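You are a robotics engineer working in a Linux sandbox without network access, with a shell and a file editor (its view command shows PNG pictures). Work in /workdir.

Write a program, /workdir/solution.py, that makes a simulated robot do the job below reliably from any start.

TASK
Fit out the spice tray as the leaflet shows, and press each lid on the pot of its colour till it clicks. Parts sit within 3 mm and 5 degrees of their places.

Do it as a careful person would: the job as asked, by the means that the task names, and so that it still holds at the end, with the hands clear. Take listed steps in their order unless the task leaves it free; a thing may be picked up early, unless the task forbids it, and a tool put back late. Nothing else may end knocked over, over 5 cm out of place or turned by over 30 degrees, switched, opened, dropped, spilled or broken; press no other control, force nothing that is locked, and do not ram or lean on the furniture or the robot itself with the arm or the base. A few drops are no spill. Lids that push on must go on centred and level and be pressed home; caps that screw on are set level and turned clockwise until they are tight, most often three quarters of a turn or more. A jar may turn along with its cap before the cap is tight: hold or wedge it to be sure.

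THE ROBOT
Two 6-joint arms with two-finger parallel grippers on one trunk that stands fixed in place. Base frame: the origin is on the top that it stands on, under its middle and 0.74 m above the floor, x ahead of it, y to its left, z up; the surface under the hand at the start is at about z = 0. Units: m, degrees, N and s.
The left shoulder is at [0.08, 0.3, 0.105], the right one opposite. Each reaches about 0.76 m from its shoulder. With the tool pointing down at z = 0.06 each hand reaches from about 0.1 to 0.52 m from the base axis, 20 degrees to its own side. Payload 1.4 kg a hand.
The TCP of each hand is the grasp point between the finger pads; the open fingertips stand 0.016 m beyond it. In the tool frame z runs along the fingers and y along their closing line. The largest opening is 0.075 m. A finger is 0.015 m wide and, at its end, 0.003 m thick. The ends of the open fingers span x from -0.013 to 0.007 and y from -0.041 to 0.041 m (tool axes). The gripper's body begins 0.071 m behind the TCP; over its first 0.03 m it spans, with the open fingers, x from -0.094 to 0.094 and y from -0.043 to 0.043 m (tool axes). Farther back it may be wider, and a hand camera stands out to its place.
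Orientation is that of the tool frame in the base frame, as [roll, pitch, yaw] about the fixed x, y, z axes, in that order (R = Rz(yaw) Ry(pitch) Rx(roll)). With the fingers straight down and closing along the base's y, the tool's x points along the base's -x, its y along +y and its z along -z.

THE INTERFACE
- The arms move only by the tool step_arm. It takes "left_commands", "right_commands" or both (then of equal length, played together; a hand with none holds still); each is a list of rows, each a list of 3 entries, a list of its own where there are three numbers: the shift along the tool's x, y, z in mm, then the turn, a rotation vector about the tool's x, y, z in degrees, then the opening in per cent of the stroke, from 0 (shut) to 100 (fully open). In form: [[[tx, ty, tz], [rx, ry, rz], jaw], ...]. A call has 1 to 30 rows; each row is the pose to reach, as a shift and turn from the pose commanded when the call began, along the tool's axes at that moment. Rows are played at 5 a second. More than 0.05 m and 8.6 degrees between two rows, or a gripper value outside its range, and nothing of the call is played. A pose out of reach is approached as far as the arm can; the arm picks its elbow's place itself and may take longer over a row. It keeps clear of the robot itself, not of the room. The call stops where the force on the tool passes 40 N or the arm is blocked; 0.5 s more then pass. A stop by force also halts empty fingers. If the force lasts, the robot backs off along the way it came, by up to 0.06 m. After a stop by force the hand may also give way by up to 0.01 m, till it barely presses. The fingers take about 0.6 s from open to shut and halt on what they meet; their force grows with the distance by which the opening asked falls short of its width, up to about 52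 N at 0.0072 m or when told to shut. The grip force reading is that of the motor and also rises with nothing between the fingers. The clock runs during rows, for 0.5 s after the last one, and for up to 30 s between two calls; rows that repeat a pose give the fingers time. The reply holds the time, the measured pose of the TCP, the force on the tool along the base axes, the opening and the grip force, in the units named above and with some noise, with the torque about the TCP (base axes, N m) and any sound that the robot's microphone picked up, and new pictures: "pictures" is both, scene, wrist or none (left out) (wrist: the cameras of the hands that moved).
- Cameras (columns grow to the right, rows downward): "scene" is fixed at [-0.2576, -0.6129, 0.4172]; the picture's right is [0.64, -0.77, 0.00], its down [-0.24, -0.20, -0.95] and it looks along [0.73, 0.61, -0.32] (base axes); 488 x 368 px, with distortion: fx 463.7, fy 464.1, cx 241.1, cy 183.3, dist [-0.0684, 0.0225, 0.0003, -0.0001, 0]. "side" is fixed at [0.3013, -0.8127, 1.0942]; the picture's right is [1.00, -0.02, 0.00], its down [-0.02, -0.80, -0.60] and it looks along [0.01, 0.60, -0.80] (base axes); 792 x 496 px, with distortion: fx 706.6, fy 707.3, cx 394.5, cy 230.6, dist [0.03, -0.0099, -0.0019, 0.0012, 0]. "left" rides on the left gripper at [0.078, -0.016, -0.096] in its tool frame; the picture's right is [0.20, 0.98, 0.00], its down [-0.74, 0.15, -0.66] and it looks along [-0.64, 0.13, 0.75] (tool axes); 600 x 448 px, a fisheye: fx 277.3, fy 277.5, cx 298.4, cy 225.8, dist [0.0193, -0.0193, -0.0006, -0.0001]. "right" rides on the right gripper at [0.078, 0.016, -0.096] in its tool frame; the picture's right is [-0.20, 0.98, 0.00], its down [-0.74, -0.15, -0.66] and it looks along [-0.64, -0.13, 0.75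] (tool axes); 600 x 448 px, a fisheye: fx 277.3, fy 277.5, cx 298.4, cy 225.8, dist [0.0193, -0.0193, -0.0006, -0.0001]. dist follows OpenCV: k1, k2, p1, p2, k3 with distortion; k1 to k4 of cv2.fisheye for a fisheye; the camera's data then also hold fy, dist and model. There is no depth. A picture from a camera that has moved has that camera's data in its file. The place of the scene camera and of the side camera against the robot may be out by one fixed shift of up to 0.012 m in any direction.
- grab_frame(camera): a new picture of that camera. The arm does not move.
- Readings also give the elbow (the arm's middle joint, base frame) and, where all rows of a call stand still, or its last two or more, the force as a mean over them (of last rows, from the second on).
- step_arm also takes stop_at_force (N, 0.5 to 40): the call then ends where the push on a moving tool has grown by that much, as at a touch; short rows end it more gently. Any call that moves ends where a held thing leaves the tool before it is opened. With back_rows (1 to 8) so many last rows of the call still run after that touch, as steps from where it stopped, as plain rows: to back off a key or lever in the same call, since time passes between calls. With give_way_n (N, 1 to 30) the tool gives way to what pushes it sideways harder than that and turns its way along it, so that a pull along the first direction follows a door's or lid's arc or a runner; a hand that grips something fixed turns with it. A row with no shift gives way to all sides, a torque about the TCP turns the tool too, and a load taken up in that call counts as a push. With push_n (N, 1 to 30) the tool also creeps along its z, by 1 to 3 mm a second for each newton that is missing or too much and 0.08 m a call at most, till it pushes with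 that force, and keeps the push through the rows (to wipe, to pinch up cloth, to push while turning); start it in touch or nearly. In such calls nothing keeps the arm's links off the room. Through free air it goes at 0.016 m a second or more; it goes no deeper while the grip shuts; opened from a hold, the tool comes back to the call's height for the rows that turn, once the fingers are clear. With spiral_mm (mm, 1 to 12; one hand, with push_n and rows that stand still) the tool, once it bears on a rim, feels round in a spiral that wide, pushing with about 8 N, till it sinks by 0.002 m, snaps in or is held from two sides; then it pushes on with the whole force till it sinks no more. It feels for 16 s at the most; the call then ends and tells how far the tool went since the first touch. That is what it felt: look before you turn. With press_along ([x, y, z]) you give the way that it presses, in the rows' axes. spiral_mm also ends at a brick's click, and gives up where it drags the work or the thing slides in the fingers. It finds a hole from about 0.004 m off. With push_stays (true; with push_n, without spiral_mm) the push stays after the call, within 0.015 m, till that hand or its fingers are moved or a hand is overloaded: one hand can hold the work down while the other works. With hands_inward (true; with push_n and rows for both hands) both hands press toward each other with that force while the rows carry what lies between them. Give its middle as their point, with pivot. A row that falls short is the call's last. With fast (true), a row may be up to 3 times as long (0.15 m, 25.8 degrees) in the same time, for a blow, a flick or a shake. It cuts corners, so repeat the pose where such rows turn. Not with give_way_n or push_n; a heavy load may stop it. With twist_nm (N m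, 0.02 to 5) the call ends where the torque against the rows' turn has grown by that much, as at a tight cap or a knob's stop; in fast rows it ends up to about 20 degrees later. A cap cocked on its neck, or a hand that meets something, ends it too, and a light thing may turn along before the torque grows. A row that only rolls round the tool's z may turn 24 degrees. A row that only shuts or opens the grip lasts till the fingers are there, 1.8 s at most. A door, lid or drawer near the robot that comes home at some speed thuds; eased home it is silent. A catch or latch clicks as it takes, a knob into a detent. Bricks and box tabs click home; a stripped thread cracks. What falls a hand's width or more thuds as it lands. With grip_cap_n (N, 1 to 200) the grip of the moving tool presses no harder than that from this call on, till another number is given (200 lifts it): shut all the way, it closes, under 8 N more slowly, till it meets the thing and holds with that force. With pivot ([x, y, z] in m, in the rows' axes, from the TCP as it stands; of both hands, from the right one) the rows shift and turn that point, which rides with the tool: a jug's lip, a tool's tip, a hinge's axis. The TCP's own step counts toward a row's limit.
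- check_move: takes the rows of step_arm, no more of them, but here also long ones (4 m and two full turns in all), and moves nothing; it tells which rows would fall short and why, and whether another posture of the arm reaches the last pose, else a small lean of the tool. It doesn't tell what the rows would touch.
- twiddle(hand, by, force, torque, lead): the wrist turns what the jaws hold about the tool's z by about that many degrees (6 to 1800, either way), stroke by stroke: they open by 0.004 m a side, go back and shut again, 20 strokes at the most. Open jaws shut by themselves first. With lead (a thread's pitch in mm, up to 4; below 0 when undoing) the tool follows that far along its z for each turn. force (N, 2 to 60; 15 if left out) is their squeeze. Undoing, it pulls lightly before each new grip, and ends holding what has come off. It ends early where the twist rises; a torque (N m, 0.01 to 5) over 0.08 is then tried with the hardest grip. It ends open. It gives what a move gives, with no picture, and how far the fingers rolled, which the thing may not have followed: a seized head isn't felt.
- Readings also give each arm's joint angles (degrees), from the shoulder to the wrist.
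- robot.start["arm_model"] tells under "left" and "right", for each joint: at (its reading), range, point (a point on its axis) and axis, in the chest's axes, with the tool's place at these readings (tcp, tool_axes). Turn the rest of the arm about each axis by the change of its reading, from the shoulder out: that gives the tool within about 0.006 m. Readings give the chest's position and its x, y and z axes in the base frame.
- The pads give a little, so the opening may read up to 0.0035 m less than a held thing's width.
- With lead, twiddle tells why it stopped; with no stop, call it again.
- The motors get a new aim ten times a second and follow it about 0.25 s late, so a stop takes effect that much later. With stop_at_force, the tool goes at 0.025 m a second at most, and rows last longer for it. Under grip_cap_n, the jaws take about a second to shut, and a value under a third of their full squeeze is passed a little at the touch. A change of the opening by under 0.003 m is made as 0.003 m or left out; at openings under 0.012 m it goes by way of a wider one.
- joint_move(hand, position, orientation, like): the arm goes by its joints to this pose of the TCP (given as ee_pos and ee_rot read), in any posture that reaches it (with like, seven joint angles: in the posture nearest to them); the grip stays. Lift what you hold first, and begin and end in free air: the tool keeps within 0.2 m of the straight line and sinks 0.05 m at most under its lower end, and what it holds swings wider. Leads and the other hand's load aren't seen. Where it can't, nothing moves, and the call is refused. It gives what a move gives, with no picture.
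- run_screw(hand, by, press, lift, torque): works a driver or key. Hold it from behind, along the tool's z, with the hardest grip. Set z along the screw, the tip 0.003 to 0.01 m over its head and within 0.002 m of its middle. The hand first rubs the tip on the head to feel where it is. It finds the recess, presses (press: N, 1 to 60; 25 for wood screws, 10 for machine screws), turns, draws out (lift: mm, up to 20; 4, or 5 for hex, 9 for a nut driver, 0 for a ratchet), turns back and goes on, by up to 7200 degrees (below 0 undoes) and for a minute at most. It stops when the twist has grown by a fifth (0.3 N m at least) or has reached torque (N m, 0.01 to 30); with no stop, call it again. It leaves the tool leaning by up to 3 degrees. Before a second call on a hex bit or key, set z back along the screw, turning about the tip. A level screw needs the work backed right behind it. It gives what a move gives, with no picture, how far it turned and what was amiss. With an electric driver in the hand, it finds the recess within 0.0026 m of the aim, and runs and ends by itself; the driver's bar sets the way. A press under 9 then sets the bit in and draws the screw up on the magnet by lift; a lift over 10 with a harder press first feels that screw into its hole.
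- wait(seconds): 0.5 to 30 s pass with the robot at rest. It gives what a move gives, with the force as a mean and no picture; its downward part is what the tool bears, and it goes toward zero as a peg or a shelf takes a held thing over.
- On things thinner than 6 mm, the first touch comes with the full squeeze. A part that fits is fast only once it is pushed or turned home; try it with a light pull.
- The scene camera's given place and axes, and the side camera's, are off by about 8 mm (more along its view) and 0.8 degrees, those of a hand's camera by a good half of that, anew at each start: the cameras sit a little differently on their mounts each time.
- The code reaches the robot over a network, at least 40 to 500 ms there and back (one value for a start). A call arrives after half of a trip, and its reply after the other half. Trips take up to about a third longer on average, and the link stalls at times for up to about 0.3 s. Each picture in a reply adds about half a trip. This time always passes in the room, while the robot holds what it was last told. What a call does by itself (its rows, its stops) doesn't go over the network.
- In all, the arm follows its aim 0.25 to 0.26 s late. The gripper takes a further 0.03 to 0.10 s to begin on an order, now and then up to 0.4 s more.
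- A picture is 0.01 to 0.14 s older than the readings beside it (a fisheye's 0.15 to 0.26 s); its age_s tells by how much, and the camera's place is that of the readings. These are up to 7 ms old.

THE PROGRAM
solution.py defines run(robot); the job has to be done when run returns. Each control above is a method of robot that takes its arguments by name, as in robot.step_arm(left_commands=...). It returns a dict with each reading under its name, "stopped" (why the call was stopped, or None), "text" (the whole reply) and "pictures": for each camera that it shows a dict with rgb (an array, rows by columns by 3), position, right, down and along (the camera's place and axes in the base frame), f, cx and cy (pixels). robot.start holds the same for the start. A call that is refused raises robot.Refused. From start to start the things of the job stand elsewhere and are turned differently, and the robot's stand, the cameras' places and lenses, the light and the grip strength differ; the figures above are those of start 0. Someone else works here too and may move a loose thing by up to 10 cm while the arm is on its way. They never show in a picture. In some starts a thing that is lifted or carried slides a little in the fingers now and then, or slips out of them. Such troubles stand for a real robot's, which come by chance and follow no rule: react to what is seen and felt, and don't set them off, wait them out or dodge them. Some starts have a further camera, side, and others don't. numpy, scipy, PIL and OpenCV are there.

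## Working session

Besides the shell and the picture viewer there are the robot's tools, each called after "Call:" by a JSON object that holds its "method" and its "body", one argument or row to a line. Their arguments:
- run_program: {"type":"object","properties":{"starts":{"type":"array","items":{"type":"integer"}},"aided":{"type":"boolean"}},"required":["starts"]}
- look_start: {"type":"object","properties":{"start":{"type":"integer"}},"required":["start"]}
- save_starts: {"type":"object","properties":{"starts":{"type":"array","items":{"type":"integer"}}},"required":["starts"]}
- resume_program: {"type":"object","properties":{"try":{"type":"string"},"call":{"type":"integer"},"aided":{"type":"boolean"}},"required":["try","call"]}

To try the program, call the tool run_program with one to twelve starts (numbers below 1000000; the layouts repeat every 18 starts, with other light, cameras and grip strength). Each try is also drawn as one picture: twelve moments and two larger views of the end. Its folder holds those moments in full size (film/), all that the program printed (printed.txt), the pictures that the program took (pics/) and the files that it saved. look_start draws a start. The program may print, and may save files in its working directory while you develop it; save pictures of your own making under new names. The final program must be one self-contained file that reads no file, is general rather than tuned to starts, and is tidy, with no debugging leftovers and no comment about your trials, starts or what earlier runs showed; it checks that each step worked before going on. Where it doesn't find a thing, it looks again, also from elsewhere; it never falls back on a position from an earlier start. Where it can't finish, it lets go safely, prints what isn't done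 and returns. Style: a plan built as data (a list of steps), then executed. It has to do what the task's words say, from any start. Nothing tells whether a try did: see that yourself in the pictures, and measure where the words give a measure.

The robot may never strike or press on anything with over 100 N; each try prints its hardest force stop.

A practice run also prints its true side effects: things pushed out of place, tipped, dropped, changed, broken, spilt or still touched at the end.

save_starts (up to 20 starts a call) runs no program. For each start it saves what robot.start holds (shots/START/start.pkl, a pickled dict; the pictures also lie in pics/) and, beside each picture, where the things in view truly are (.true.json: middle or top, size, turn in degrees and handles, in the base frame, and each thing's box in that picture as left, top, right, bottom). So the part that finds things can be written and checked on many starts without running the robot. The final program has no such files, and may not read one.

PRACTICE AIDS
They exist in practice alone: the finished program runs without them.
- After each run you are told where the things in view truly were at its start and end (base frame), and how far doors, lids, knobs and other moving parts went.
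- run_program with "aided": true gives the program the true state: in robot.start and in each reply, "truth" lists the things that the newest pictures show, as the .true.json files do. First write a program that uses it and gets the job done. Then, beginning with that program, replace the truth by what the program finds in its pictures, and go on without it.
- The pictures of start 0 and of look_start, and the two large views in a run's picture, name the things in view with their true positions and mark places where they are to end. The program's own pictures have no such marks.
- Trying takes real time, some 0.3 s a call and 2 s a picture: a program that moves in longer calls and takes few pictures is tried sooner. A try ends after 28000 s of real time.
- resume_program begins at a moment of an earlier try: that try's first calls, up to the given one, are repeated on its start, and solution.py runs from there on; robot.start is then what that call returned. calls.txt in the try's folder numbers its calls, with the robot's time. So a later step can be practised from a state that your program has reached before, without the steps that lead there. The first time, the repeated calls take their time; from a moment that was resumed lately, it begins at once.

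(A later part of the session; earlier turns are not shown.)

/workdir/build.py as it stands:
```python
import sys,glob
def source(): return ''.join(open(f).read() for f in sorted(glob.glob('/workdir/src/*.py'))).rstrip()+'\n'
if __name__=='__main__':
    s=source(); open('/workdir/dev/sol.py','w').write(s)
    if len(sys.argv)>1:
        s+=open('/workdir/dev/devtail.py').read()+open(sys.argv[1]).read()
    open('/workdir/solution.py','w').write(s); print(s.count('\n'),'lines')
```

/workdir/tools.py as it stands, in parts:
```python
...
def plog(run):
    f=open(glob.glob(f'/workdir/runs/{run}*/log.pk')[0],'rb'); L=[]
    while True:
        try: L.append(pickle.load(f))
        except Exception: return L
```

```bash
cd /workdir; cat src/c_vision.py src/d_search.py src/f_calibration.py
```

```text
# ---------------------------------------------------------------- pictures

class View:
    """A picture of a hand's camera, with the state of the arm when it was taken."""

    def __init__(self, arm, picture):
        self.arm, self.joints, self.width = arm, arm.joints, arm.width
        self.correction = np.eye(4)
        self.focal = np.array([picture["f"], picture["fy"]])
        self.centre = np.array([picture["cx"], picture["cy"]])
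        self.lens = np.r_[picture["dist"][::-1], 1]
        self.image = cv2.GaussianBlur(picture["rgb"].astype(np.float32), (0, 0), 0.6)
        self.image *= arm.balance
        self.masks = {held: self.open_to(held) for held in (False, True)}
        self.likeness = classify(self.image, self.masks[False])

    @property
    def tool(self):
        return self.arm.chain.forward(self.joints + self.arm.offsets)

    @property
    def pose(self):
        return self.correction @ self.tool @ self.arm.mount

    def project(self, points):
        """The pixels of points that are given in the camera's frame."""
        aside = np.hypot(points[..., 0], points[..., 1]) + 1e-12
        angle = np.arctan2(aside, points[..., 2])
        bent = angle * np.polyval(self.lens, np.minimum(angle, 1.3) ** 2)
        return points[..., :2] * (bent / aside)[..., None] * self.focal + self.centre

    def rays(self, pixels):
        """The directions of pixels in the camera's frame."""
        offset = (pixels - self.centre) / self.focal
        angle = bent = norm(offset)[..., None]
        for _ in range(5):
            angle = bent / np.polyval(self.lens, np.minimum(angle, 1.3) ** 2)
        return np.concatenate([unit(offset) * np.sin(angle), np.cos(angle)], -1)

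    def cover(self, mask, points, grow=0):
        """Clear the patch of a mask that points in the camera's frame span."""
        if len(points):
            outline = cv2.convexHull(self.project(points).round().astype(np.int32))
            cv2.fillConvexPoly(mask, outline, 0)
            cv2.polylines(mask, [outline], True, 0, 1 + 2 * grow)

    def open_to(self, held=False):
        """1 where the hand does not hide the room (or a thing that it holds), else 0."""
        mask = np.zeros(self.image.shape[:2], np.float32)
        cv2.circle(mask, tuple(self.centre.round().astype(int)), IMAGE_RADIUS, 1, -1)
        mask[[0, -1]] = mask[:, [0, -1]] = 0
        for part in hand_screens(self.arm.side, self.width, held):
            self.cover(mask, carry(inverse(self.arm.mount), part), 2)
        return mask


IMAGE_RADIUS = 282


def sample(image, pixels):
    """An image's values at pixels; 0 outside it."""
    flat = pixels.reshape(-1, pixels.shape[-2], 2).astype(np.float32)
    values = cv2.remap(image, flat[..., 0], flat[..., 1], cv2.INTER_LINEAR)
    return values.reshape(pixels.shape[:-1] + image.shape[2:])


# How each material looks.  Glow grows with saturation and brightness; tint is saturation
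# without the noise of dark pixels; shade is brightness, without highlights, against that around.
LOOKS = {
    "wood": dict(hue=(29, 48), saturation=(0.28, 0.58), brightness=(0.27, 9)),
    "hollow": dict(hue=(28.5, 42), saturation=(0.44, 9), brightness=(-1, 0.38)),
    "tray": dict(hue=(16, 28.5), saturation=(0.42, 9), glow=(-1, 0.96)),
    "contents": dict(hue=(-15, 58), saturation=(0.28, 9)),
    "paper": dict(saturation=(-1, 0.17), brightness=(0.5, 9)),
    "board": dict(saturation=(-1, 0.12), brightness=(0.17, 0.47)),
    "green": dict(hue=(105, 150), saturation=(0.31, 9)),
    "yellow": dict(hue=(39, 58), saturation=(0.52, 9), glow=(0.85, 9)),
    "red": dict(hue=(-15, 12), saturation=(0.3, 9)),
    "black": dict(tint=(-1, 0.15), shade=(-1, 0.64)),
    "orange": dict(hue=(12, 30), saturation=(0.4, 9), glow=(0.92, 9)),
    "blue": dict(hue=(200, 240), saturation=(0.3, 9))}
SOFTNESS = dict(hue=5, saturation=0.1, brightness=0.12, glow=0.12, tint=0.08, shade=0.25)


def classify(image, mask):
    """For each material, how much each pixel looks like it, from 0 to 1."""
    hue, saturation, value = cv2.split(cv2.cvtColor(image / 255, cv2.COLOR_RGB2HSV))
    around = cv2.blur(value * mask, (141, 141)) / (cv2.blur(mask, (141, 141)) + 1e-6)
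    traits = dict(hue=(hue + 60) % 360 - 60, saturation=saturation, brightness=value,
                  glow=saturation + 0.6 * value, tint=saturation * value / (value + 0.05),
                  shade=cv2.morphologyEx(value, cv2.MORPH_OPEN, np.ones((5, 5))) / (around + 1e-6))
    return {material: np.prod([
        np.clip(0.5 + np.minimum(traits[name] - low, high - traits[name]) / SOFTNESS[name], 0, 1)
        for name, (low, high) in look.items()], 0) for material, look in LOOKS.items()}


# ---------------------------------------------------------------- fitting models to pictures

def pixel_normals(view, local, points, tangents):
    """The pixels of edge points, and the directions across the edges there."""
    pixels = view.project(carry(local, points))
    ahead = unit(view.project(carry(local, points + 0.1 * MM * tangents)) - pixels)
    return pixels, ahead[:, ::-1] * [1, -1]


def hidden(view, rays, depths, others, motion):
    """Which points (rays in the camera's frame, and depths) lie behind other things.

    The things in the tray are taken along by a motion.
    """
    behind = np.zeros(len(rays), bool)
    for other in others:
        camera = inverse(motion @ other.pose if other.placed else other.pose) @ view.pose
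        towards, turned = other.middle - origin(camera), rotate(camera, rays)
        near = norm(np.cross(turned, towards)) < other.radius
        if near.any():
            behind[near] |= other.cast(origin(camera), turned[near])[0] < depths[near] - MM
    return behind


def visible_edges(view, thing, pose, others):
    """Points on the edges that a view shows clearly, their directions and the two materials."""
    local = inverse(view.pose) @ pose
    eye = origin(inverse(local))
    points, tangents = map(np.concatenate, zip(*(
        edge for solid in thing.solids for edge in solid.edges(eye, thing.step))))
    pixels, across = pixel_normals(view, local, points, tangents)
    probes = view.rays(pixels + np.array([-1.5, -0.04, 0.04, 1.5])[:, None, None] * across)
    depth, material, face = (values.reshape(4, -1) for values in
                             thing.cast(eye, probes.reshape(-1, 3) @ local[:3, :3]))
    sharp = thing.colour != "wood"      # a divider's edges are rounded: only its outline is clear
    surface, distance = 3 * material + face * sharp, norm(points - eye)
    keep = ((abs(depth[1:3].min(0) - distance) < 2 * MM)
            & ((surface[1] != surface[2]) | sharp & (abs(depth[1] - depth[2]) > 3 * MM))
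            & (surface[0] == surface[1]) & (surface[2] == surface[3])
            & (sample(view.masks[thing is view.arm.load], pixels) > 0.9))
    motion = pose @ inverse(thing.pose) if thing.kind == "tray" and thing.pose is not None else np.eye(4)
    keep[keep] = ~hidden(view, probes[1, keep], distance[keep], others, motion)
    return points[keep], tangents[keep], material[1:3, keep]


def seek_edges(view, pixels, across, sides, span):
    """How far from each pixel its edge lies, and how clear it is.

    Over a wide span the edge is where the expected materials meet, over a narrow one
    where the colour changes most.
    """
    offsets = np.arange(-span - 2, span + 2.1, 0.5)
    lines = pixels[:, None] + offsets[:, None] * across[:, None]
    if span > 3:
        profile = sum(sample(view.likeness[MATERIALS[m]], lines)
                      * (1.0 * (sides[1] == m) - (sides[0] == m))[:, None]
                      for m in set(sides.ravel()) - {0}) + 0 * lines[..., 0]
        strength = sum(np.roll(profile, -k, 1) - np.roll(profile, k, 1) for k in (2, 4)) / 1.5
    else:
        sideways = (across[:, ::-1] * [1, -1])[:, None]
        profile = sum(sample(view.image, lines + k * sideways) for k in (-1, 0, 1)) / 3
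        strength = (norm(np.roll(profile, -1, 1) - np.roll(profile, 1, 1))
                    / (norm(profile) + 100) - 0.012) / 0.04
    best = 4 + (strength * np.exp(-0.5 * (offsets / span) ** 2))[:, 4:-4].argmax(1)
    before, peak, after = (strength[np.arange(len(best)), best + k] for k in (-1, 0, 1))
    refined = np.clip((after - before) / np.maximum(2 * peak - before - after, 1e-6), -2, 2)
    return offsets[best] + refined / 4, np.clip(peak, 0, 1)


def fit_edges(views, edges_of, pose, anchor, spread, spans):
    """Move a pose till its edges lie on those in the views.

    The spread tells how far the pose may be out along and about the anchor's axes.
    Returns the pose and the share of its edges that the views bear out.
    """
    step, stiffness = np.zeros(6), np.diag(np.array(spread) ** -2.0)
    for span in spans:
        poses = np.array([anchor @ from_step(step + nudge) @ inverse(anchor) @ pose
                          for nudge in 1e-4 * np.eye(7, 6, -1)])
        found = []
        for view in views:
            local = inverse(view.pose) @ poses
            points, tangents, sides = edges_of(view, poses[0])
            if len(points):
                pixels, across = pixel_normals(view, local[0], points, tangents)
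                slopes = dot(view.project(carry(local[1:], points)) - pixels, across).T / 1e-4
                found.append((slopes, *seek_edges(view, pixels, across, sides, span)))
        if sum(len(part[0]) for part in found) < 20:
            return pose, 0.0
        slopes, gaps, clarity = map(np.concatenate, zip(*found))
        change = np.zeros(6)
        for width in span * np.array([1, 0.6, 0.4, 0.3, 0.2, 0.2, 0.2, 0.2]):
            weights = clarity / (1 + ((gaps - slopes @ change) / width) ** 2) / (span / 2) ** 2
            change = np.linalg.solve(slopes.T * weights @ slopes + stiffness,
                                     slopes.T * weights @ gaps - stiffness @ step)
        step += change
    support = np.mean(clarity * (abs(gaps - slopes @ change) < 0.4 * span))
    return anchor @ from_step(step) @ inverse(anchor) @ pose, support


def fit(views, thing, pose, spread, others, spans, axes=np.eye(4)):
    """Fit a thing to views; the spread is in mm and degrees, along and about the given axes."""
    anchor = frame(axes[:3, :3], origin(pose @ shift(thing.middle)))
    return fit_edges(views, lambda view, now: visible_edges(view, thing, now, others), pose,
                     anchor, np.array(spread) * np.repeat([MM, DEG], 3), spans)


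def refit(views, thing, guesses, spread, others, axes=np.eye(4)):
    """Fit a thing to close views from guess after guess, till two fits agree on a good pose."""
    fits = []
    for guess in guesses:
        fits += [fit(views, thing, guess, spread, others, spans, axes)
                 for spans in ((12, 7, 4, 3, 2, 2), (3, 3, 3, 2, 2))]
        fits.sort(key=score_of, reverse=True)
        (best, support), (rival, _) = fits[:2]
        if support > 0.7 and norm(origin(best - rival)) < MM:
            break
    return fits[0]


def scattered(pose, radius):
    """A pose, and a ring of poses round it."""
    return shift(np.r_[[0 * Z], radius * Tube.circle(1, 1)]) @ pose


# ---------------------------------------------------------------- searching for things

# The ways in which each kind of thing may rest: its tilt in degrees, and the height under it.
RESTS = {
    "tray": [(0, 0)],
    "long divider": [(0, BOARD_TOP), (0, BOARD_TOP), (90, 0), (90, BOARD_TOP)],
    "pot": [(0, 0), (0, BOARD_TOP), (30, 0), (30, 0), (90, 0), (90, 0), (90, BOARD_TOP), (180, 0)],
    "lid": [(0, 0), (0, BOARD_TOP), (25, 0), (45, 0), (60, 0), (60, 0), (135, 0), (135, BOARD_TOP)]}
RESTS["short divider"] = RESTS["long divider"]
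SURE = 0.55             # the merit of a pose that needs no second look
PLAUSIBLE = 0.3
GAUDY = ("wood", "hollow", "green", "yellow", "red", "orange", "blue")
MAP_STEP = 4 * MM
MAP_POINTS = np.stack(np.meshgrid(np.arange(0.08, 0.66, MAP_STEP), np.arange(-0.58, 0.58, MAP_STEP),
                                  [0.0], indexing="ij"), -1)[:, :, 0]


def unexplained(view, others):
    """1 where a view shows neither its arm nor one of the other things, else 0."""
    mask, chain, camera = view.masks[False].copy(), view.arm.chain, inverse(view.pose)
    upper_arm = carry(camera @ chain.link(view.joints, 2), np.linspace(*chain.points[1:3], 12))
    bodies = [centre + 45 * MM * unit(np.cross(centre, Tube.circle(1, 0.4))) for centre in upper_arm]
    bodies += [carry(camera @ other.pose, other.corners) for other in others if other.kind != "board"]
    for points in bodies:
        view.cover(mask, points[unit(points)[:, 2] > 0.3])
    return mask


def chart(views, masks, material, height, unseen=0.0):
    """A map of the table: how far the views show a material at a height over each spot."""
    total = seen = 0
    for view, mask in zip(views, masks):
        points = carry(inverse(view.pose), MAP_POINTS + height * Z)
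        weight = sample(mask, view.project(points)) / norm(points) ** 2
        total += weight * sample(view.likeness[material], view.project(points))
        seen += weight
    return (total + 3 * unseen) / (seen + 3)


def likely_spots(views, masks, thing):
    """The spots of the table where the views show patches of a thing's colours and size."""
    spots, size, height = [], thing.radius / MAP_STEP, 30 * MM
    for material, count in [(thing.colour, 5)] + [("wood", 3)] * (thing.kind == "pot"):
        share = chart(views, masks, material, height)
        contrast = cv2.GaussianBlur(share, (0, 0), size / 3) - cv2.GaussianBlur(share, (0, 0), size)
        for _ in range(count):
            for spot in spots + [view.arm.chain.base + 40 * MM * X for view in views]:
                contrast[norm((MAP_POINTS - spot)[..., :2]) < (45 if spot[2] else 55) * MM] = 0
            if contrast.max() > 0.01:
                spots.append(MAP_POINTS[np.unravel_index(contrast.argmax(), share.shape)] + height * Z)
    return spots


def coverage(views, masks, thing, poses, spot):
    """For each material and pose: how much of it is in view, and how much of that looks right."""
    seen, right = np.zeros((2, len(MATERIALS), len(poses)))
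    for view, mask in zip(views, masks):
        local = (inverse(view.pose) @ poses).astype(np.float32)
        for material, points, normals in thing.skin:
            points = carry(local, points.astype(np.float32))
            facing = -dot(normals.astype(np.float32) @ np.swapaxes(local[:, :3, :3], 1, 2), points)
            pixels = view.project(points)
            area = (np.maximum(facing, 0) / norm(points) ** 3 * sample(mask, pixels)
                    * norm(spot - origin(view.pose)))
            seen[MATERIALS.index(material)] += area.sum(1)
            right[MATERIALS.index(material)] += dot(area, sample(view.likeness[material], pixels))
    return seen, right


def best_rests(views, masks, thing, spot):
    """The poses near a spot that agree best with the views, by a narrowing random search."""
    def poses_of(states):
        x, y, yaw, tilt, level = states.T
        poses = shift(np.c_[x, y, 0 * x]) @ turn(Z, yaw) @ turn(X, tilt) @ shift(-thing.middle)
        return thing.rested(poses, level)

    random = np.random.default_rng(0)
    rests = np.array(RESTS[thing.kind]) * [DEG, 1]
    count, reach = 100, 0.3 * thing.radius
    spread = np.array([reach, reach, 0.5, 12 * DEG, 2 * MM]) * np.ones((len(rests), 1, 5))
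    spread[abs(np.sin(2 * rests[:, 0])) < 0.01, :, 3] = 0
    states = np.concatenate([random.normal(spot[:2], reach, (len(rests), count, 2)),
                             random.uniform(-np.pi, np.pi, (len(rests), count, 1)),
                             rests[:, None].repeat(count, 1)], -1)
    for narrowing in (0.6, 0.4, 0.25, 0.15, 0.1, 0.06, 0.04, 0):
        seen, right = coverage(views, masks, thing, poses_of(states.reshape(-1, 5)), spot)
        scores = (right - 0.4 * seen).sum(0).reshape(states.shape[:2])
        scores /= 0.6 * seen.sum(0).max() + 1e-9
        leading = np.argsort(-scores.max(1))[:max(3, round(narrowing * 12))]
        leading = leading[scores.max(1)[leading] >= scores.max() - narrowing / 2 - 0.08]
        best = np.argsort(-scores[leading], 1)[:, :5, None]
        states, spread = np.take_along_axis(states[leading], best, 1), spread[leading]
        states = np.concatenate([states, random.normal(states.repeat(14, 1), narrowing * spread)], 1)
    return poses_of(states[:, 0])[scores[leading].max(1) > 0.05]


def likelihood(thing, pose, others):
    """1 for a pose in which a thing rests on the table or a board, less for a stranger one."""
    corners = carry(pose, thing.corners)
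    level = corners * [1, 1, 0] + BOARD_TOP / 2 * Z
    outside = np.min([FAR + 0 * level[:, 0]] + [other.distance(carry(inverse(other.pose), level))
                                                for other in others if other.kind == "board"], 0)
    sunk = np.min(corners[:, 2] - BOARD_TOP * (outside < -6 * MM)) < -10 * MM
    afloat = np.min(corners[:, 2] - BOARD_TOP * (outside < 6 * MM)) > 10 * MM
    return (0.65 if sunk or afloat else 1) * (0.75 if tilt_of(pose) > 120 * DEG else 1)


def merit_of(views, masks, thing, pose, others):
    """How well a pose bears up, from 0 to about 1: by its edges, colours and surroundings."""
    centre = origin(pose @ shift(thing.middle))
    seen, right = (sums[:, 0] for sums in coverage(views, masks, thing, pose[None], centre))
    paint, least = MATERIALS.index(thing.colour), 0.1 * thing.radius ** 2
    colours = right.sum() / (seen.sum() + 5 * least) * right[paint] / (seen[paint] + 5 * least)
    supports, weights, spills = [], [], []
    for view, mask in zip(views, masks):
        middle = origin(inverse(view.pose) @ shift(centre))
        ring = unit(np.cross(middle, Tube.circle(1, 0.2))) * thing.radius
        weights.append(sample(mask, view.project(middle + 0.6 * ring)).mean() / norm(middle) + 1e-9)
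        spills.append(sample(view.likeness[thing.colour] * mask, view.project(middle + 1.3 * ring)).mean())
        supports.append(fit([view], thing, pose, (2, 2, 2, 1, 1, 1), others, (3, 2))[1])
    edges = np.average(np.array(supports) * (1 - np.array(spills)) ** 2, 0, weights)
    return np.sqrt(colours) * edges * likelihood(thing, pose, others)


def polish(pose, merit, views, masks, thing, others):
    """Try other tilts of a round thing whose pose is in doubt; return the best pose and its merit."""
    random = np.random.default_rng(0)
    for attempt in range(24 * thing.round):
        if not 0.15 < merit < SURE:
            break
        centre = shift(origin(pose @ shift(thing.middle)))
        step = random.normal(0, [2.5 * MM, 2.5 * MM, MM, 14 * DEG, 14 * DEG, 0])
        trial, _ = fit([views[attempt % len(views)]], thing, centre @ from_step(step) @ inverse(centre) @ pose,
                       (3, 3, 1, 10, 10, 3), others, (3, 3, 3, 2))
        pose, merit = max((pose, merit), (trial, merit_of(views, masks, thing, trial, others)), key=score_of)
    return pose, merit


def search(views, thing, others, spots=None):
    """Find a thing in views, anywhere or near given spots: its likeliest pose and its merit."""
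    masks = [unexplained(view, others) for view in views]
    best = None, 0.0, [], []
    for spot in spots or likely_spots(views, masks, thing):
        ring = spot + thing.radius / 2 * Tube.circle(1, 1)
        worth = np.array([sample(mask, view.project(carry(inverse(view.pose), ring))).mean()
                          / norm(spot - origin(view.pose)) for view, mask in zip(views, masks)])
        chosen = [i for i in np.argsort(-worth) if worth[i] > max(1, 0.4 * worth.max())
                  and views[i].arm is views[worth.argmax()].arm][:3]
        close, clear = [views[i] for i in chosen], [masks[i] for i in chosen]
        for pose in best_rests(close, clear, thing, spot) if chosen else ():
            tilting = 6 if abs(np.sin(2 * tilt_of(pose))) > 0.1 else 1
            pose, _ = fit(close, thing, pose, (3, 3, 2, tilting, tilting, 3), others, (4, 3, 3))
            best = max(best, (pose, merit_of(close, clear, thing, pose, others), close, clear), key=score_of)
        if best[1] > SURE:
            break
    return polish(*best, thing, others)


def find_leaflet(views):
    """The leaflet on its stand, found by its lower border against the table."""
    leaflet = make_leaflet()
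    foot, side = np.linspace(-200, 200, 21), np.linspace(10, 90, 5)
    x, y, yaw = grid(np.arange(0.42, 0.68, 0.005), np.arange(-0.25, 0.25, 0.01), [-4, 0, 4])
    poses = shift(np.c_[x, y, 0 * x]) @ turn(Z, (90 + yaw) * DEG) @ turn(X, 30 * DEG)
    score = 0
    for inward in (1, -1):
        border = np.r_[np.c_[foot, 0 * foot, 0 * foot + 7 * inward],
                       np.c_[0 * side + 210 - 9 * inward, 0 * side, side],
                       np.c_[0 * side - 210 + 9 * inward, 0 * side, side]] * MM
        for view in views:
            pixels = view.project(carry(inverse(view.pose) @ poses, border))
            score += inward * sample((view.likeness["paper"] - 0.5) * view.masks[False], pixels).sum(1)
    leaflet.pose = poses[score.argmax()]
    return leaflet


def find_board(views, depth, others):
    """The board of the given depth (mm) on the side of the arm that took the views."""
    board = make_board(depth)
    masks = [unexplained(view, others) * (1 - np.max([view.likeness[material] for material in GAUDY], 0))
             for view in views]
    evidence = chart(views, masks, "board", BOARD_TOP, 0.6) - 0.6
    span = np.arange(-50, 51) * MAP_STEP
    patch = np.stack(grid(span, span, [BOARD_TOP / 2]), -1)
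    options = []
    for yaw in np.arange(-21, 22, 3) * DEG:
        gaps = board.distance(carry(turn(Z, -yaw), patch)).reshape(len(span), -1)
        score = cv2.filter2D(evidence, -1, 2.0 * (gaps < 0) - (gaps < 16 * MM), borderType=cv2.BORDER_REPLICATE)
        score[MAP_POINTS[..., 1] * views[0].arm.outward < 0] = -np.inf
        spot = MAP_POINTS[np.unravel_index(score.argmax(), score.shape)]
        options.append((score.max(), shift(spot) @ turn(Z, yaw)))
    pose = max(options, key=lambda option: option[0])[1]
    board.pose, _ = fit(views, board, pose, (4, 4, 1, 0.3, 0.3, 2), others, (8, 5, 4))
    return board


# ---------------------------------------------------------------- calibration

def calibrate_camera(arm, picture):
    """Find where the camera truly sits on the hand, from the open fingers in its picture."""
    view = View(arm, picture)
    outlines = FINGER_OUTLINES if arm.outward > 0 else FINGER_OUTLINES[::-1]
    points, tangents = [], []
    for sign, corners in zip((1, -1), at_fingers(outlines, view.width)):
        for a, b, count in zip(corners, corners[1:], (6, 18, 12, 2, 5, 22)):
            points += list(np.linspace(a, b, count + 2)[1:-1])
            tangents += [sign * unit(b - a)] * count
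    points, tangents = np.array(points), np.array(tangents)

    grey = np.median(view.image[GREY_PATCH])
    bright = view.image.mean(2)
    dull = np.exp(-(np.ptp(view.image, axis=2) / (3 + 0.1 * bright)) ** 2)
    dark = (dull * np.clip(3 - bright / grey, 0, 1)).astype(np.float32)
    _, across = pixel_normals(view, inverse(arm.mount), points, tangents)
    shifts = np.stack(grid(*[np.arange(-17.5, 17.6, 1.25) * MM] * 3), -1)
    pixels = view.project(carry(inverse(arm.mount) @ shift(shifts), points))
    scores = (sample(dark, pixels - 2.5 * across) - sample(dark, pixels + 2.5 * across)).mean(1)
    tool, support = fit_edges([view], lambda *_: (points, tangents, None),
                              view.tool @ shift(shifts[scores.argmax()]), view.pose,
                              [5 * MM] * 3 + [0.4 * DEG] * 3, (3, 3, 2, 2, 1.5, 1.5))
    if support > 0.4:
        arm.mount = inverse(tool) @ view.pose
    return support > 0.4


def calibrate_joints(arms, sightings):
    """Find the joints' offsets from sightings of the level tray; return its pose and the misfit.

    A sighting is a view and the tray's pose in the frame of its camera.
    """
    def tray_pose(values):
        return shift([*values[:2], 0]) @ turn(Z, values[2])

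    def misfit(values):
        for arm, offsets in zip(arms, values[3:].reshape(-1, 6)):
            arm.offsets = offsets
        errors = np.array([to_step(inverse(tray_pose(values)) @ view.pose @ seen)
                           for view, seen in sightings]) / np.repeat([0.8 * MM, 0.3 * DEG], 3)
        return np.r_[errors.ravel() / (1 + errors.ravel() ** 2 / 9) ** 0.25, values[3:] / (1.5 * DEG)]

    first = sightings[0][0].pose @ sightings[0][1]
    guess = np.r_[origin(first)[:2], heading(first[:3, 0]), np.zeros(6 * len(arms))]
    values = least_squares(misfit, guess).x
    LOG("calibration", np.sqrt(np.mean(misfit(values) ** 2)), abs(misfit(values)).max(), values[3:] / DEG)
    return tray_pose(values), np.mean(misfit(values) ** 2)
```

```bash
cd /workdir; cat dev/off.py dev/devtail.py dev/x_full.py dev/x_a.py; ls runs | tail -12; ls runs/030_start67 | head -50
```

```text
"""offline helpers"""
import sys,os; sys.path[:0]=['/workdir','/workdir/dev']; os.chdir('/workdir')
import build; _t='/tmp/sol%d.py'%os.getpid(); open(_t,'w').write(build.source()); os.replace(_t,'/tmp/sol.py'); sys.path.insert(0,'/tmp')
from sol import *
import sol
from tools import *
np.set_printoptions(precision=2,suppress=True,linewidth=180)
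class Fake:
    def __init__(s,start): s.start=start
def setup(run,cal=True):
    L=plog(run); rb=Fake(L[0][2]); arms={h:Arm(rb,h) for h in ('left','right')}
    for h,a in arms.items():
        if cal and not calibrate_camera(a,rb.start['pictures'][h]): print('finger fit failed',run,h)
    return L,arms
def view_at(L,arms,i,h=None):
    r=L[i][2]; h=h or [k for k in r['pictures'] if k in arms][0]; arms[h].reply=r; return View(arms[h],r['pictures'][h])
def all_views(L,arms): return [view_at(L,arms,i,h) for i in range(1,len(L)) for h in arms if h in (L[i][2].get('pictures') or {})]
def make(t):
    n=t['name'].split()
    if n[-1]=='tray': th=make_tray()
    elif n[-1]=='divider': th=make_divider(t['name'])
    elif n[-1]=='pot': th=make_pot(n[0])
    elif n[-1]=='lid': th=make_lid(n[0])
    else: return None
    th.pose=shift(t['centre'])@turn(Z,t['yaw']*DEG)@shift(-th.middle); th.t=t; return th
def overlay(v,items,scale=2,box=None,g=.75):
    a=(255*(np.clip(v.image,0,255)/255)**g).astype(np.uint8); x0,y0,x1,y1=box or (0,0,600,448)
    x0=max(0,x0);y0=max(0,y0)
    a=cv2.resize(a[y0:y1,x0:x1],None,fx=scale,fy=scale,interpolation=cv2.INTER_CUBIC)
    for th,pose in items:
        p,_,_=visible_edges(v,th,pose,[])
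        for u in v.project(carry(inverse(v.pose)@pose,p)):
            c=(int(round((u[0]-x0+.5)*scale-.5)),int(round((u[1]-y0+.5)*scale-.5))); cv2.circle(a,c,1 if scale>2 else 0,(0,255,255),-1)
    return a
def around(v,th,pose,r=60):
    u=v.project(origin(inverse(v.pose)@pose@shift(th.middle))); u=np.clip(u,[r,r],[600-r,448-r]).astype(int); return (u[0]-r,u[1]-r,u[0]+r,u[1]+r)
def mmdeg(s): return np.r_[s[:3]/MM,s[3:]/DEG]
RUNS=['007_start%d'%s for s in (20,21,22,23,24,26,30,31,32,33,34,35)]
_g=sol.__dict__; exec(open('/workdir/dev/devtail.py').read(),_g)
restore=_g['restore']; md=_g['md']; overlay2=_g['overlay']
def fits(run):
    f=open(glob.glob(f'/workdir/runs/{run}*/fits.pk')[0],'rb'); L=[]
    while True:
        try: L.append(pickle.load(f))
        except Exception: return L
def thing_named(n):
    w=n.split(); return make_tray() if n=='tray' else make_divider(n) if w[-1]=='divider' else make_pot(w[0]) if w[-1]=='pot' else make_lid(w[0])
def show_fits(run,calls,scale=2,box=None,cols=2,base=0,out='pics/m.png'):
    """overlay of the logged fits at these calls"""
    L=plog(run); F=fits(run); ims=[]
    ck=sorted(glob.glob(f'/workdir/runs/{run}*/ck_*'))
    bench=_g['_U'](open(ck[0],'rb')).load()[1][0]
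    for n in calls:
        fs=[f for f in F if f[0]==n]; r=L[n-base][2]; side=[k for k in r['pictures'] if k in('left','right')][0]
        arm=[a for a in bench.arms if a.side==side][0]; arm.reply=r; arm.load=None; v=View(arm,r['pictures'][side]); items=[]
        for f in fs:
            th=thing_named(f[2]); th.pose=v.pose@inverse(f[4])@f[7]
            if f[1]=='load': arm.load=th
            items.append(th)
        im=overlay2(v,[(t,t.pose,[o for o in items if o is not t]) for t in items],scale,box)
        cv2.putText(im,str(n),(5,18),0,.6,(255,255,0),2); ims.append(im)
    mosaic(ims,cols,out)
def logged(run,base,sel=None):
    """(view, thing at logged pose in view's world, what, n) of logged fits"""
    L=plog(run); ck=sorted(glob.glob(f'/workdir/runs/{run}*/ck_*')); bench=_g['_U'](open(ck[0],'rb')).load()[1][0]; last=None
    for f in fits(run):
        if sel and not sel(f): continue
        if last!=f[0]:
            i=f[0]-base; r=L[i][2]; arm=[a for a in bench.arms if a.side==f[3]][0]; arm.reply=r if 'clock' in r and f[3]+'_ee_pos' in r else L[i-1][2]; v=View(arm,r['pictures'][f[3]]); last=f[0]
        th=thing_named(f[2]); th.pose=v.pose@inverse(f[4])@f[7]; arm.load=th if f[1]=='load' else None
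        yield v,th,f[1],f[0]
_g['LOG']=lambda *a: None


# ======== development only ========
import pickle as _pickle, time as _time, os as _os, types as _types, glob as _glob
np.set_printoptions(precision=2, suppress=True, linewidth=200)
class _Proxy:
    def __init__(s, robot):
        s._r = robot; s.start = robot.start; s.Refused = robot.Refused; s.n = 0
        s.f = open('log.pk', 'wb'); _pickle.dump(('start', {}, robot.start), s.f)
        s.last = robot.start; DEV['robot'] = s
    def __getattr__(s, name):
        def call(**kw):
            r = getattr(s._r, name)(**kw); s.n += 1; s.last = r
            _pickle.dump((name, kw, r), s.f); s.f.flush()
            if r.get('truth'): TRUTH.update({(t['name'] if t['name'] != 'short divider' else t['name'] + str(i)): t for i, t in enumerate(r['truth'])})
            return r
        return call
TRUTH = {}; DEV = {}
class _P(_pickle.Pickler):
    def persistent_id(s, o):
        if isinstance(o, _Proxy): return ('robot',)
        if isinstance(o, (type, _types.FunctionType)) and globals().get(o.__name__) is o: return ('g', o.__name__)
        if isinstance(o, View): return ('none',)
        if isinstance(o, dict) and 'pictures' in o and 'clock' in o and o['pictures']: return ('v', {k: v for k, v in o.items() if k != 'pictures'})
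class _U(_pickle.Unpickler):
    def persistent_load(s, p): return DEV.get('robot') if p[0] == 'robot' else globals()[p[1]] if p[0] == 'g' else p[1] if p[0] == 'v' else None
def checkpoint(tag, state):
    n = DEV['robot'].n
    with open('ck_%s_%d.pk' % (tag, n), 'wb') as f: _P(f).dump((n, state))
    LOG('checkpoint', tag)
def restore(run, tag):
    f = sorted(_glob.glob('/workdir/runs/%s*/ck_%s_*.pk' % (run, tag)))[0]
    n, state = _U(open(f, 'rb')).load()
    if DEV.get('robot'): DEV['robot'].n = n
    b = state[0]
    if not hasattr(b, 'witness'):
        b.witness = None
        st = _pickle.load(open(_glob.glob('/workdir/runs/%s*/log.pk' % run)[0], 'rb'))[2]
        for a in b.arms: a.chain = Chain(st, a.side)
    for t in b.fixtures + b.parts + [b.tray]:
        if not hasattr(t, 'tried'): t.tried = []
    for t in b.parts + [b.tray]:
        new = make_tray() if t.kind == 'tray' else make_pot(t.colour) if t.kind == 'pot' else make_lid(t.colour) if t.kind == 'lid' else make_divider(t.kind)
        for k, v in new.__dict__.items():
            if k not in ('pose', 'merit', 'placed', 'tried') or k not in t.__dict__: setattr(t, k, v)
    for t in b.fixtures:
        for so in t.solids: so.blunt = False
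    return state
def md(s): return np.r_[s[:3] / MM, s[3:] / DEG]
def LOG(*a):
    r = DEV['robot']
    with open('dev.txt', 'a') as f: print('[%d t%.0f]' % (r.n, r.last.get('clock', 0)), *a, file=f)
def overlay(v, items, scale=2, box=None, g=.75):
    a = (255 * (np.clip(v.image, 0, 255) / 255) ** g).astype(np.uint8); x0, y0, x1, y1 = box or (0, 0, 600, 448)
    x0 = max(0, x0); y0 = max(0, y0)
    a = cv2.resize(a[y0:y1, x0:x1], None, fx=scale, fy=scale, interpolation=cv2.INTER_CUBIC)
    for th, pose, oth in items:
        p, _, _ = visible_edges(v, th, pose, oth)
        for u in v.project(carry(inverse(v.pose) @ pose, p)) if len(p) else ():
            c = (int(round((u[0] - x0 + .5) * scale - .5)), int(round((u[1] - y0 + .5) * scale - .5))); cv2.circle(a, c, 1 if scale > 2 else 0, (0, 255, 255), -1)
    return a
def note(what, thing, view, pose, *scores):
    if 'robot' not in DEV: return
    if what in ('stock', 'find'):
        if what == 'stock' and pose is None: return
        LOG(what, thing.name, None if pose is None else (origin(pose @ shift(thing.middle)) / MM).round(0), None if pose is None else 'tilt %.0f' % (tilt_of(pose) / DEG), np.array(scores)); return
    before = view.tool @ view.arm.grip if what == 'load' else thing.pose
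    anchor = frame(view.tool[:3, :3] if what == 'load' else np.eye(3), origin(before @ shift(thing.middle)))
    LOG(what, thing.name, view.arm.side[0], 'moved', md(to_step(inverse(anchor) @ pose @ inverse(before) @ anchor)).round(1), 'z %.1f tilt %.1f' % (pose[2, 3] / MM, tilt_of(pose) / DEG), np.array(scores))
    with open('fits.pk', 'ab') as f: _pickle.dump((DEV['robot'].n, what, thing.name, view.arm.side, view.pose, view.tool, before, pose, scores), f)
def MARK(bench, plan):
    if 'robot' in DEV: checkpoint('s%d' % (24 - len(plan)), (bench, plan))
def carry_on(robot, run, k, stop=99):
    robot = _Proxy(robot); bench, plan = restore(run, 's%d' % k); plan = plan[-(24 - k):]
    MARK(bench, plan)
    while plan and 24 - len(plan) < stop and persist(bench, plan[0].skill, plan[0]):
        plan.pop(0); MARK(bench, plan)
    persist(bench, withdraw)
def old_plan(bench, k):
    plan = make_plan(); parts = list(dict.fromkeys(s.part for s in plan)); m = dict(zip(parts, bench.parts))
    return [replace(s, part=m[s.part], base=m.get(s.base)) for s in plan][k:]
def go_on(robot, run, tag, k, stop=99):
    robot = _Proxy(robot); bench, _ = restore(run, tag); plan = old_plan(bench, k)
    MARK(bench, plan)
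    while plan and 24 - len(plan) < stop and persist(bench, plan[0].skill, plan[0]):
        plan.pop(0); MARK(bench, plan)
    persist(bench, withdraw)
_run = run
def run(robot): _run(_Proxy(robot))

def run(robot): go_on(robot,'026_start46','s0',0,6)
026_start46
026_start47
027_start46
028_start46
029_start48
029_start52
029_start54
029_start55
030_start56
030_start67
030_start69
030_start71
calls.txt
ck_s0_16.pk
ck_s10_252.pk
ck_s11_266.pk
ck_s12_305.pk
ck_s13_346.pk
ck_s14_377.pk
ck_s15_405.pk
ck_s16_423.pk
ck_s17_468.pk
ck_s18_497.pk
ck_s19_499.pk
ck_s1_43.pk
ck_s20_501.pk
ck_s21_502.pk
ck_s22_504.pk
ck_s23_505.pk
ck_s24_507.pk
ck_s2_44.pk
ck_s3_70.pk
ck_s4_71.pk
ck_s5_108.pk
ck_s6_109.pk
ck_s7_165.pk
ck_s8_221.pk
ck_s9_236.pk
dev.txt
film
film.png
fits.pk
log.pk
pics
printed.txt
solution.py
```

```bash
cd /workdir; grep -n "" runs/030_start67/dev.txt | awk -F'[][ ]' '{print}' | sed -n '/\[109 /,/\[236 /p' | cut -c1-190 | grep -v "tray tray\|measure\|load " | head -90; sed -n 166,186p runs/030_start67/calls.txt | cut -c1-200
```

```text
167:[109 t0] witness tray r moved [ 2.4 -3.   1.8 -0.5  0.2 -0.5] z 1.0 tilt 0.4 [0.72]
168:[109 t0] HEIGHTS [1.21 0.94] 0.8111159
169:[109 t0] checkpoint s6
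170:[109 t0] plan green pot None
171:[109 t0] detour green pot ('left', np.float64(12.8), 0.044, 0.06)
172:[111 t253] confirm green pot l moved [  3.1   1.1   8.8 -31.2   0.2   2.3] z 25.5 tilt 87.2 [0.64 0.28]
173:[111 t253] SETBACK the green pot is not where it was
174:[119 t271] find green pot [ 156. -204.   23.] tilt 90 [0.61]
175:[119 t271] plan green pot None
176:[119 t271] detour green pot ('left', np.float64(18.9), 0.044, 0.06)
177:[121 t280] confirm green pot l moved [ 0.9  0.   6.3 -0.2  2.7 -0. ] z 28.1 tilt 87.3 [0.76 0.  ]
178:[121 t280] SETBACK the green pot is not where it was
179:[129 t296] find green pot [ 157. -204.   22.] tilt 91 [0.64]
180:[129 t296] plan green pot None
181:[129 t296] detour green pot ('left', np.float64(19.6), 0.044, 0.06)
182:[131 t305] confirm green pot l moved [  1.   -0.1   4.6 -16.7   1.5  -1.6] z 26.1 tilt 88.2 [0.68 0.41]
183:[132 t308] confirm green pot l moved [-0.6  1.  -0.4 14.7  2.2  2.1] z 25.3 tilt 87.0 [0.68 0.38]
184:[135 t314] grasp miss [-0.18 -0.02  1.12 -0.13 -0.04  0.05] width 0.0427 52.5
186:[136 t315] aside 8.137481017076297 [256.97 177.08  26.78] 23.99999999999994
188:[144 t339] find green pot [254. 179.  40.] tilt 0 [0.63]
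189:[144 t339] plan green pot ('left', np.float64(0.3))
190:[145 t343] confirm green pot l moved [ 2.  -0.2 -2.1 -0.2 -0.5 -0.1] z 16.6 tilt 0.7 [0.73 0.57]
191:[146 t344] confirm green pot l moved [-0.7 -0.4  0.2  0.  -0.1  0. ] z 16.8 tilt 0.9 [0.66 0.52]
192:[148 t348] grasp miss [0.59 0.   0.71 0.   0.08 0.02] width 0.0427 52.6
194:[149 t349] put 0.08115686565724411
204:[154 t360] press 2 [-0.1  0.2 -0.1] False [ 2.02  0.38  0.17 -0.05  0.23 -0.08]
206:[155 t361] placed green pot l moved [-0.2  0.1 -0.   0.   0.   0. ] z 8.3 tilt 0.3 [0.59]
207:[155 t361] MISS green pot [-1.86 -1.12  0.  ] [-0.8 -0.1  1.5]
208:[161 t368] press 2 [ 1.3 -1.   3.6] False [ 0.46  0.09  0.06 -0.    0.11  0.  ]
210:[162 t369] placed green pot l moved [-0.1  0.  -0.   0.   0.   0. ] z 8.2 tilt 0.3 [0.54]
211:[162 t369] MISS green pot [-0.76 -0.17  0.  ] [ 1.4 -1.5  2.9]
213:[165 t374] placed green pot l moved [-0.1  0.4  0.  -0.  -0.  -0. ] z 8.3 tilt 0.2 [0.64]
214:[165 t374] MISS green pot [-0.36 -0.09  0.  ] [-0.5 -0.2  0.4]
215:[165 t374] checkpoint s7
216:[165 t374] plan yellow pot None
217:[165 t374] detour yellow pot ('right', np.float64(15.5), 0.044, 0.06)
218:[167 t383] confirm yellow pot r moved [-5.8  2.   1.6 -0.5  0.  -0. ] z 21.7 tilt 89.7 [0.77 0.64]
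219:[168 t384] confirm yellow pot r moved [-0.1 -0.2 -3.  -0.4  0.   0.4] z 18.7 tilt 89.4 [0.75 0.63]
220:[169 t386] SETBACK the right arm was stopped: stopped in row 6 (right hand): the force on the tool passed its limit at 40 N (the readings are from after the stop); the commanded pose is 
221:[174 t392] plan yellow pot None
222:[174 t392] detour yellow pot ('right', np.float64(17.9), 0.044, 0.06)
223:[175 t394] confirm yellow pot r moved [ 1.8  0.8  4.  -0.5  0.  -0.2] z 22.4 tilt 88.8 [0.83 0.67]
224:[176 t396] confirm yellow pot r moved [ 0.3  0.5 -0.7 -0.2  0.   0. ] z 21.7 tilt 88.7 [0.71 0.53]
225:[177 t397] SETBACK the hand does not get to the yellow pot
226:[181 t401] plan yellow pot None
227:[181 t401] detour yellow pot ('right', np.float64(17.7), 0.044, 0.06)
228:[182 t404] SETBACK the right arm was stopped: stopped in row 9 (right hand): the force on the tool passed its limit at 40 N (the readings are from after the stop); the commanded pose is 
229:[186 t408] plan yellow pot None
230:[186 t408] detour yellow pot ('right', np.float64(20.3), 0.044, 0.06)
231:[187 t411] confirm yellow pot r moved [ 0.4 -1.4  1.3 -0.2  0.  -0.4] z 23.0 tilt 88.5 [0.81 0.66]
232:[188 t412] confirm yellow pot r moved [ 0.6  0.6 -0.2 -0.2  0.   0.1] z 22.7 tilt 88.3 [0.7  0.51]
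233:[189 t414] SETBACK the hand does not get to the yellow pot
234:[193 t418] plan yellow pot None
235:[193 t418] detour yellow pot ('right', np.float64(21.3), 0.044, 0.06)
236:[194 t424] confirm yellow pot r moved [-2.1 -3.5  0.5 -1.5  4.3 -0.3] z 22.6 tilt 86.7 [0.56 0.34]
237:[195 t428] confirm yellow pot r moved [-0.1  3.5 -2.1  1.1 -0.   0.6] z 20.9 tilt 87.8 [0.65 0.3 ]
238:[197 t433] grasp miss [-0.08  0.04  1.95  0.24 -0.24 -0.09] width 0.0427 51.9
240:[198 t434] aside 6.895161131018142 [151.97 -77.92   8.78] 23.99999999999994
242:[207 t458] find yellow pot [150. -76.  23.] tilt 2 [0.5]
243:[207 t458] plan yellow pot ('right', np.float64(0.2))
244:[208 t464] confirm yellow pot r moved [-0.2 -0.7 -3.   4.1 -3.5 -0.6] z -1.1 tilt 4.7 [0.72 0.4 ]
245:[209 t467] confirm yellow pot r moved [-1.1 -0.2  0.9 -6.   1.7  0. ] z -0.2 tilt 1.8 [0.69 0.44]
246:[211 t472] grasp miss [ 0.1  -0.   -0.23 -0.    0.25 -0.02] width 0.0428 51.5
248:[212 t474] put 1.2351656091128573
258:[217 t483] press 2 [0.7 1.3 2.6] False [-0.38  0.29  0.14 -0.09 -0.32 -0.03]
260:[218 t484] placed yellow pot r moved [0.  0.1 0.  0.  0.  0. ] z 7.5 tilt 0.1 [0.7]
261:[218 t484] MISS yellow pot [ 0.1  -0.15  0.  ] [0.5 1.  2.4]
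263:[221 t489] placed yellow pot r moved [-0.2 -0.9  0.   0.  -0.   0. ] z 7.9 tilt 0.1 [0.65]
264:[221 t489] MISS yellow pot [ 0.89 -0.24  0.  ] [ 0.  -0.4 -1.6]
265:[221 t489] checkpoint s8
266:[221 t489] plan red pot ('right', np.float64(4.1))
267:[222 t496] confirm red pot r moved [-2.6 -0.3  4.3 -0.7  2.7 -0.3] z 10.6 tilt 27.8 [0.92 0.  ]
268:[223 t497] confirm red pot r moved [ 0.4  0.6  0.7  0.4 -1.6  0.2] z 11.6 tilt 29.4 [0.87 0.  ]
269:[225 t500] grasp miss [-0.57 -0.01 -0.37 -0.08  0.    0.13] width 0.0428 52.1
271:[226 t501] put 2.2680039095926334
281:[232 t515] press 2 [-1.1 -2.7  1.9] False [ 0.56  0.77 -0.98 -0.17  0.07  0.18]
283:[233 t516] placed red pot r moved [ 0.1  0.2  0.1  0.  -0.  -0. ] z 8.3 tilt 0.3 [0.57]
284:[233 t516] MISS red pot [ 0.27 -0.02  0.  ] [0.7 0.5 2.6]
166 379.0 s step_arm
167 382.6 s step_arm
168 384.3 s step_arm
169 386.2 s step_arm
170 387.2 s step_arm
171 388.4 s step_arm
172 389.4 s step_arm
173 390.3 s step_arm
174 391.7 s step_arm
175 394.2 s step_arm
176 395.5 s step_arm
177 396.8 s step_arm
178 397.8 s step_arm
179 399.0 s step_arm
180 400.0 s step_arm
181 401.4 s step_arm
182 403.9 s step_arm
183 404.9 s step_arm
184 406.1 s step_arm
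185 407.1 s step_arm
186 408.3 s step_arm
```

```bash
cd /workdir; cat > /tmp/a.py <<'E'
import sys; sys.path.insert(0,'/workdir/dev')
from off import *
L=plog('030_start67')
for i in range(165,200):
    n,kw,r=L[i]
    if 'right_ee_pos' in r: print(i,n,len(kw.get('right_commands',[])),np.array(r['right_ee_pos'])*1000,r['right_ee_rot'],r['right_contact_force'],r['right_gripper_width'],r['stopped'],list(r.get('pictures') or {}))
print(L[169][2]['text'][:700])
E
python /tmp/a.py
```

```text
165 step_arm 0 [ 281.3 -386.7  211.2] [178.2, 25.6, 154.4] [0.2, 0.3, -0.2] 0.0 None ['left']
166 step_arm 0 [ 281.3 -386.7  211.3] [178.2, 25.6, 154.4] [0.2, -0.8, -1.5] 0.0 None []
167 step_arm 15 [ 374.9 -451.7   77.4] [176.0, -28.0, 87.9] [-2.1, 1.0, 7.2] 0.0601 None ['right']
168 step_arm 4 [ 376.8 -450.9   72.7] [172.9, -27.5, 88.5] [-3.2, -4.4, 18.5] 0.0601 None ['right']
169 step_arm 6 [ 377.4 -446.7   75.7] [170.4, -27.8, 89.6] [0.0, -0.2, 1.1] 0.0603 stopped in row 6 (right hand): the force on the tool passed its limit at 40 N (the readings are from after the stop); the commanded pose is now the measured one []
170 step_arm 0 [ 377.5 -447.4   75.4] [170.4, -27.6, 89.6] [-0.5, -0.2, 3.6] 0.0603 None []
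171 step_arm 0 [ 377.5 -447.4   75.4] [170.4, -27.6, 89.6] [-0.8, -0.3, 4.6] 0.0601 None ['left']
172 step_arm 2 [ 377.5 -447.4   75.4] [170.4, -27.6, 89.6] [0.5, 0.6, 5.2] 0.0601 None []
173 step_arm 2 [ 377.3 -444.    77.6] [170.9, -28.8, 88.8] [-0.7, 0.5, 0.2] 0.0603 None []
174 step_arm 4 [ 377.2 -443.1  109.4] [171.4, -29.2, 88.5] [0.1, 0.3, -1.0] 0.0603 None ['right']
175 step_arm 8 [ 370.2 -435.2   68.7] [176.8, -7.9, 86.8] [0.6, 0.6, 0.1] 0.0603 None ['right']
176 step_arm 3 [ 373.  -430.8   52.1] [177.2, -8.1, 86.6] [-1.5, 1.0, 1.6] 0.0601 None ['right']
177 step_arm 3 [ 374.5 -432.1   48.9] [175.9, -6.5, 86.4] [-2.4, -0.9, 9.2] 0.0599 None []
178 step_arm 0 [ 374.5 -432.1   48.9] [175.9, -6.5, 86.4] [-2.7, -0.1, 9.9] 0.0599 None []
179 step_arm 0 [ 374.5 -432.1   48.9] [175.9, -6.5, 86.4] [-1.7, -0.2, 8.8] 0.0599 None ['left']
180 step_arm 2 [ 374.4 -432.2   49.8] [176.1, -6.3, 86.3] [-2.2, 1.2, 1.3] 0.0601 None []
181 step_arm 4 [ 373.5 -431.1   77.9] [176.7, -6.7, 86.3] [-0.8, -0.6, -0.8] 0.0603 None ['right']
182 step_arm 9 [ 356.2 -447.4   74.6] [155.4, -24.2, 98.6] [0.5, 0.0, -0.4] 0.0603 stopped in row 9 (right hand): the force on the tool passed its limit at 40 N (the readings are from after the stop); the commanded pose is now the measured one ['right']
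183 step_arm 0 [ 356.2 -447.4   74.5] [155.4, -24.2, 98.6] [0.6, 0.4, 0.9] 0.0603 None []
184 step_arm 0 [ 356.1 -447.4   74.5] [155.4, -24.2, 98.6] [0.2, -0.5, 0.2] 0.0603 None ['left']
185 step_arm 2 [ 356.1 -447.4   74.5] [155.4, -24.2, 98.6] [0.4, -0.5, -0.6] 0.0603 None []
186 step_arm 3 [ 355.4 -446.7  106.7] [155.6, -24.4, 98.5] [-0.1, 0.4, 0.5] 0.0603 None ['right']
187 step_arm 8 [ 355.5 -433.9   73. ] [156.8, -7.3, 90.3] [-0.9, -0.1, 0.1] 0.0603 None ['right']
188 step_arm 3 [ 363.2 -432.1   53.1] [157.5, -7.9, 90.4] [1.1, -1.4, 0.3] 0.0603 None ['right']
189 step_arm 3 [ 367.1 -430.6   45.6] [157.0, -7.6, 90.0] [-5.1, -0.4, 5.9] 0.0599 None []
190 step_arm 0 [ 367.  -430.6   45.6] [157.0, -7.6, 90.0] [-3.4, -0.3, 5.3] 0.0601 None []
191 step_arm 0 [ 367.  -430.6   45.6] [157.0, -7.6, 90.0] [-3.1, -0.3, 5.4] 0.0601 None ['left']
192 step_arm 2 [ 366.9 -431.1   46.1] [156.9, -7.6, 90.0] [0.2, -0.7, 0.6] 0.0603 None []
193 step_arm 3 [ 366.7 -430.8   76.5] [157.2, -7.8, 89.8] [-0.1, -1.1, 0.5] 0.0603 None ['right']
194 step_arm 29 [ 375.4 -441.5   68.5] [172.0, 16.7, -97.0] [-1.6, 0.3, -0.2] 0.0603 None ['right']
195 step_arm 3 [ 371.  -436.7   47.8] [172.1, 15.9, -97.0] [1.5, -0.2, 1.2] 0.0603 None ['right']
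196 step_arm 3 [ 367.9 -430.4   34.2] [171.9, 16.4, -96.2] [-0.7, 0.5, -0.6] 0.0603 None []
197 step_arm 2 [ 368.1 -430.1   34. ] [172.1, 16.3, -96.1] [-0.1, 0.2, 0.3] 0.0427 None []
198 step_arm 3 [ 368.2 -430.1   66.3] [172.0, 16.4, -96.2] [-0.7, -0.3, -0.5] 0.0427 None ['right']
199 step_arm 23 [149.  -71.6  81.5] [-171.7, -45.2, 12.5] [0.3, -0.8, -0.2] 0.0427 None ['right']
clock: 386.2
left_ee_pos: [0.2632, 0.3925, 0.2039]
left_ee_rot: [-178.6, 21.3, -153.4]
left_contact_force: [0.4, 0.5, -0.3]
left_ft_torque: [-0.01, 0.01, 0.03]
left_gripper_width: 0.0488
left_grip_force: 0.0
left_joint angles: [-25.5, -17.6, 0.0, 101.2, 75.1, 89.0, 1.1]
left_elbow: [0.006, 0.274, 0.357]
right_ee_pos: [0.3774, -0.4467, 0.0757]
right_ee_rot: [170.4, -27.8, 89.6]
right_contact_force: [0.0, -0.2, 1.1]
right_ft_torque: [0.01, -0.04, 0.06]
right_gripper_width: 0.0603
right_grip_force: 0.0
right_joint angles: [-42.2, 31.8, 0.0, 85.0, 75.0, 63.0, 47.7]
right_elbow: [0.178, -0.407, 0.3289]
right joints allow a turn about the tool's z of: [70.0, -170.0]
chest position: [0.0001, 0.0, 0
```

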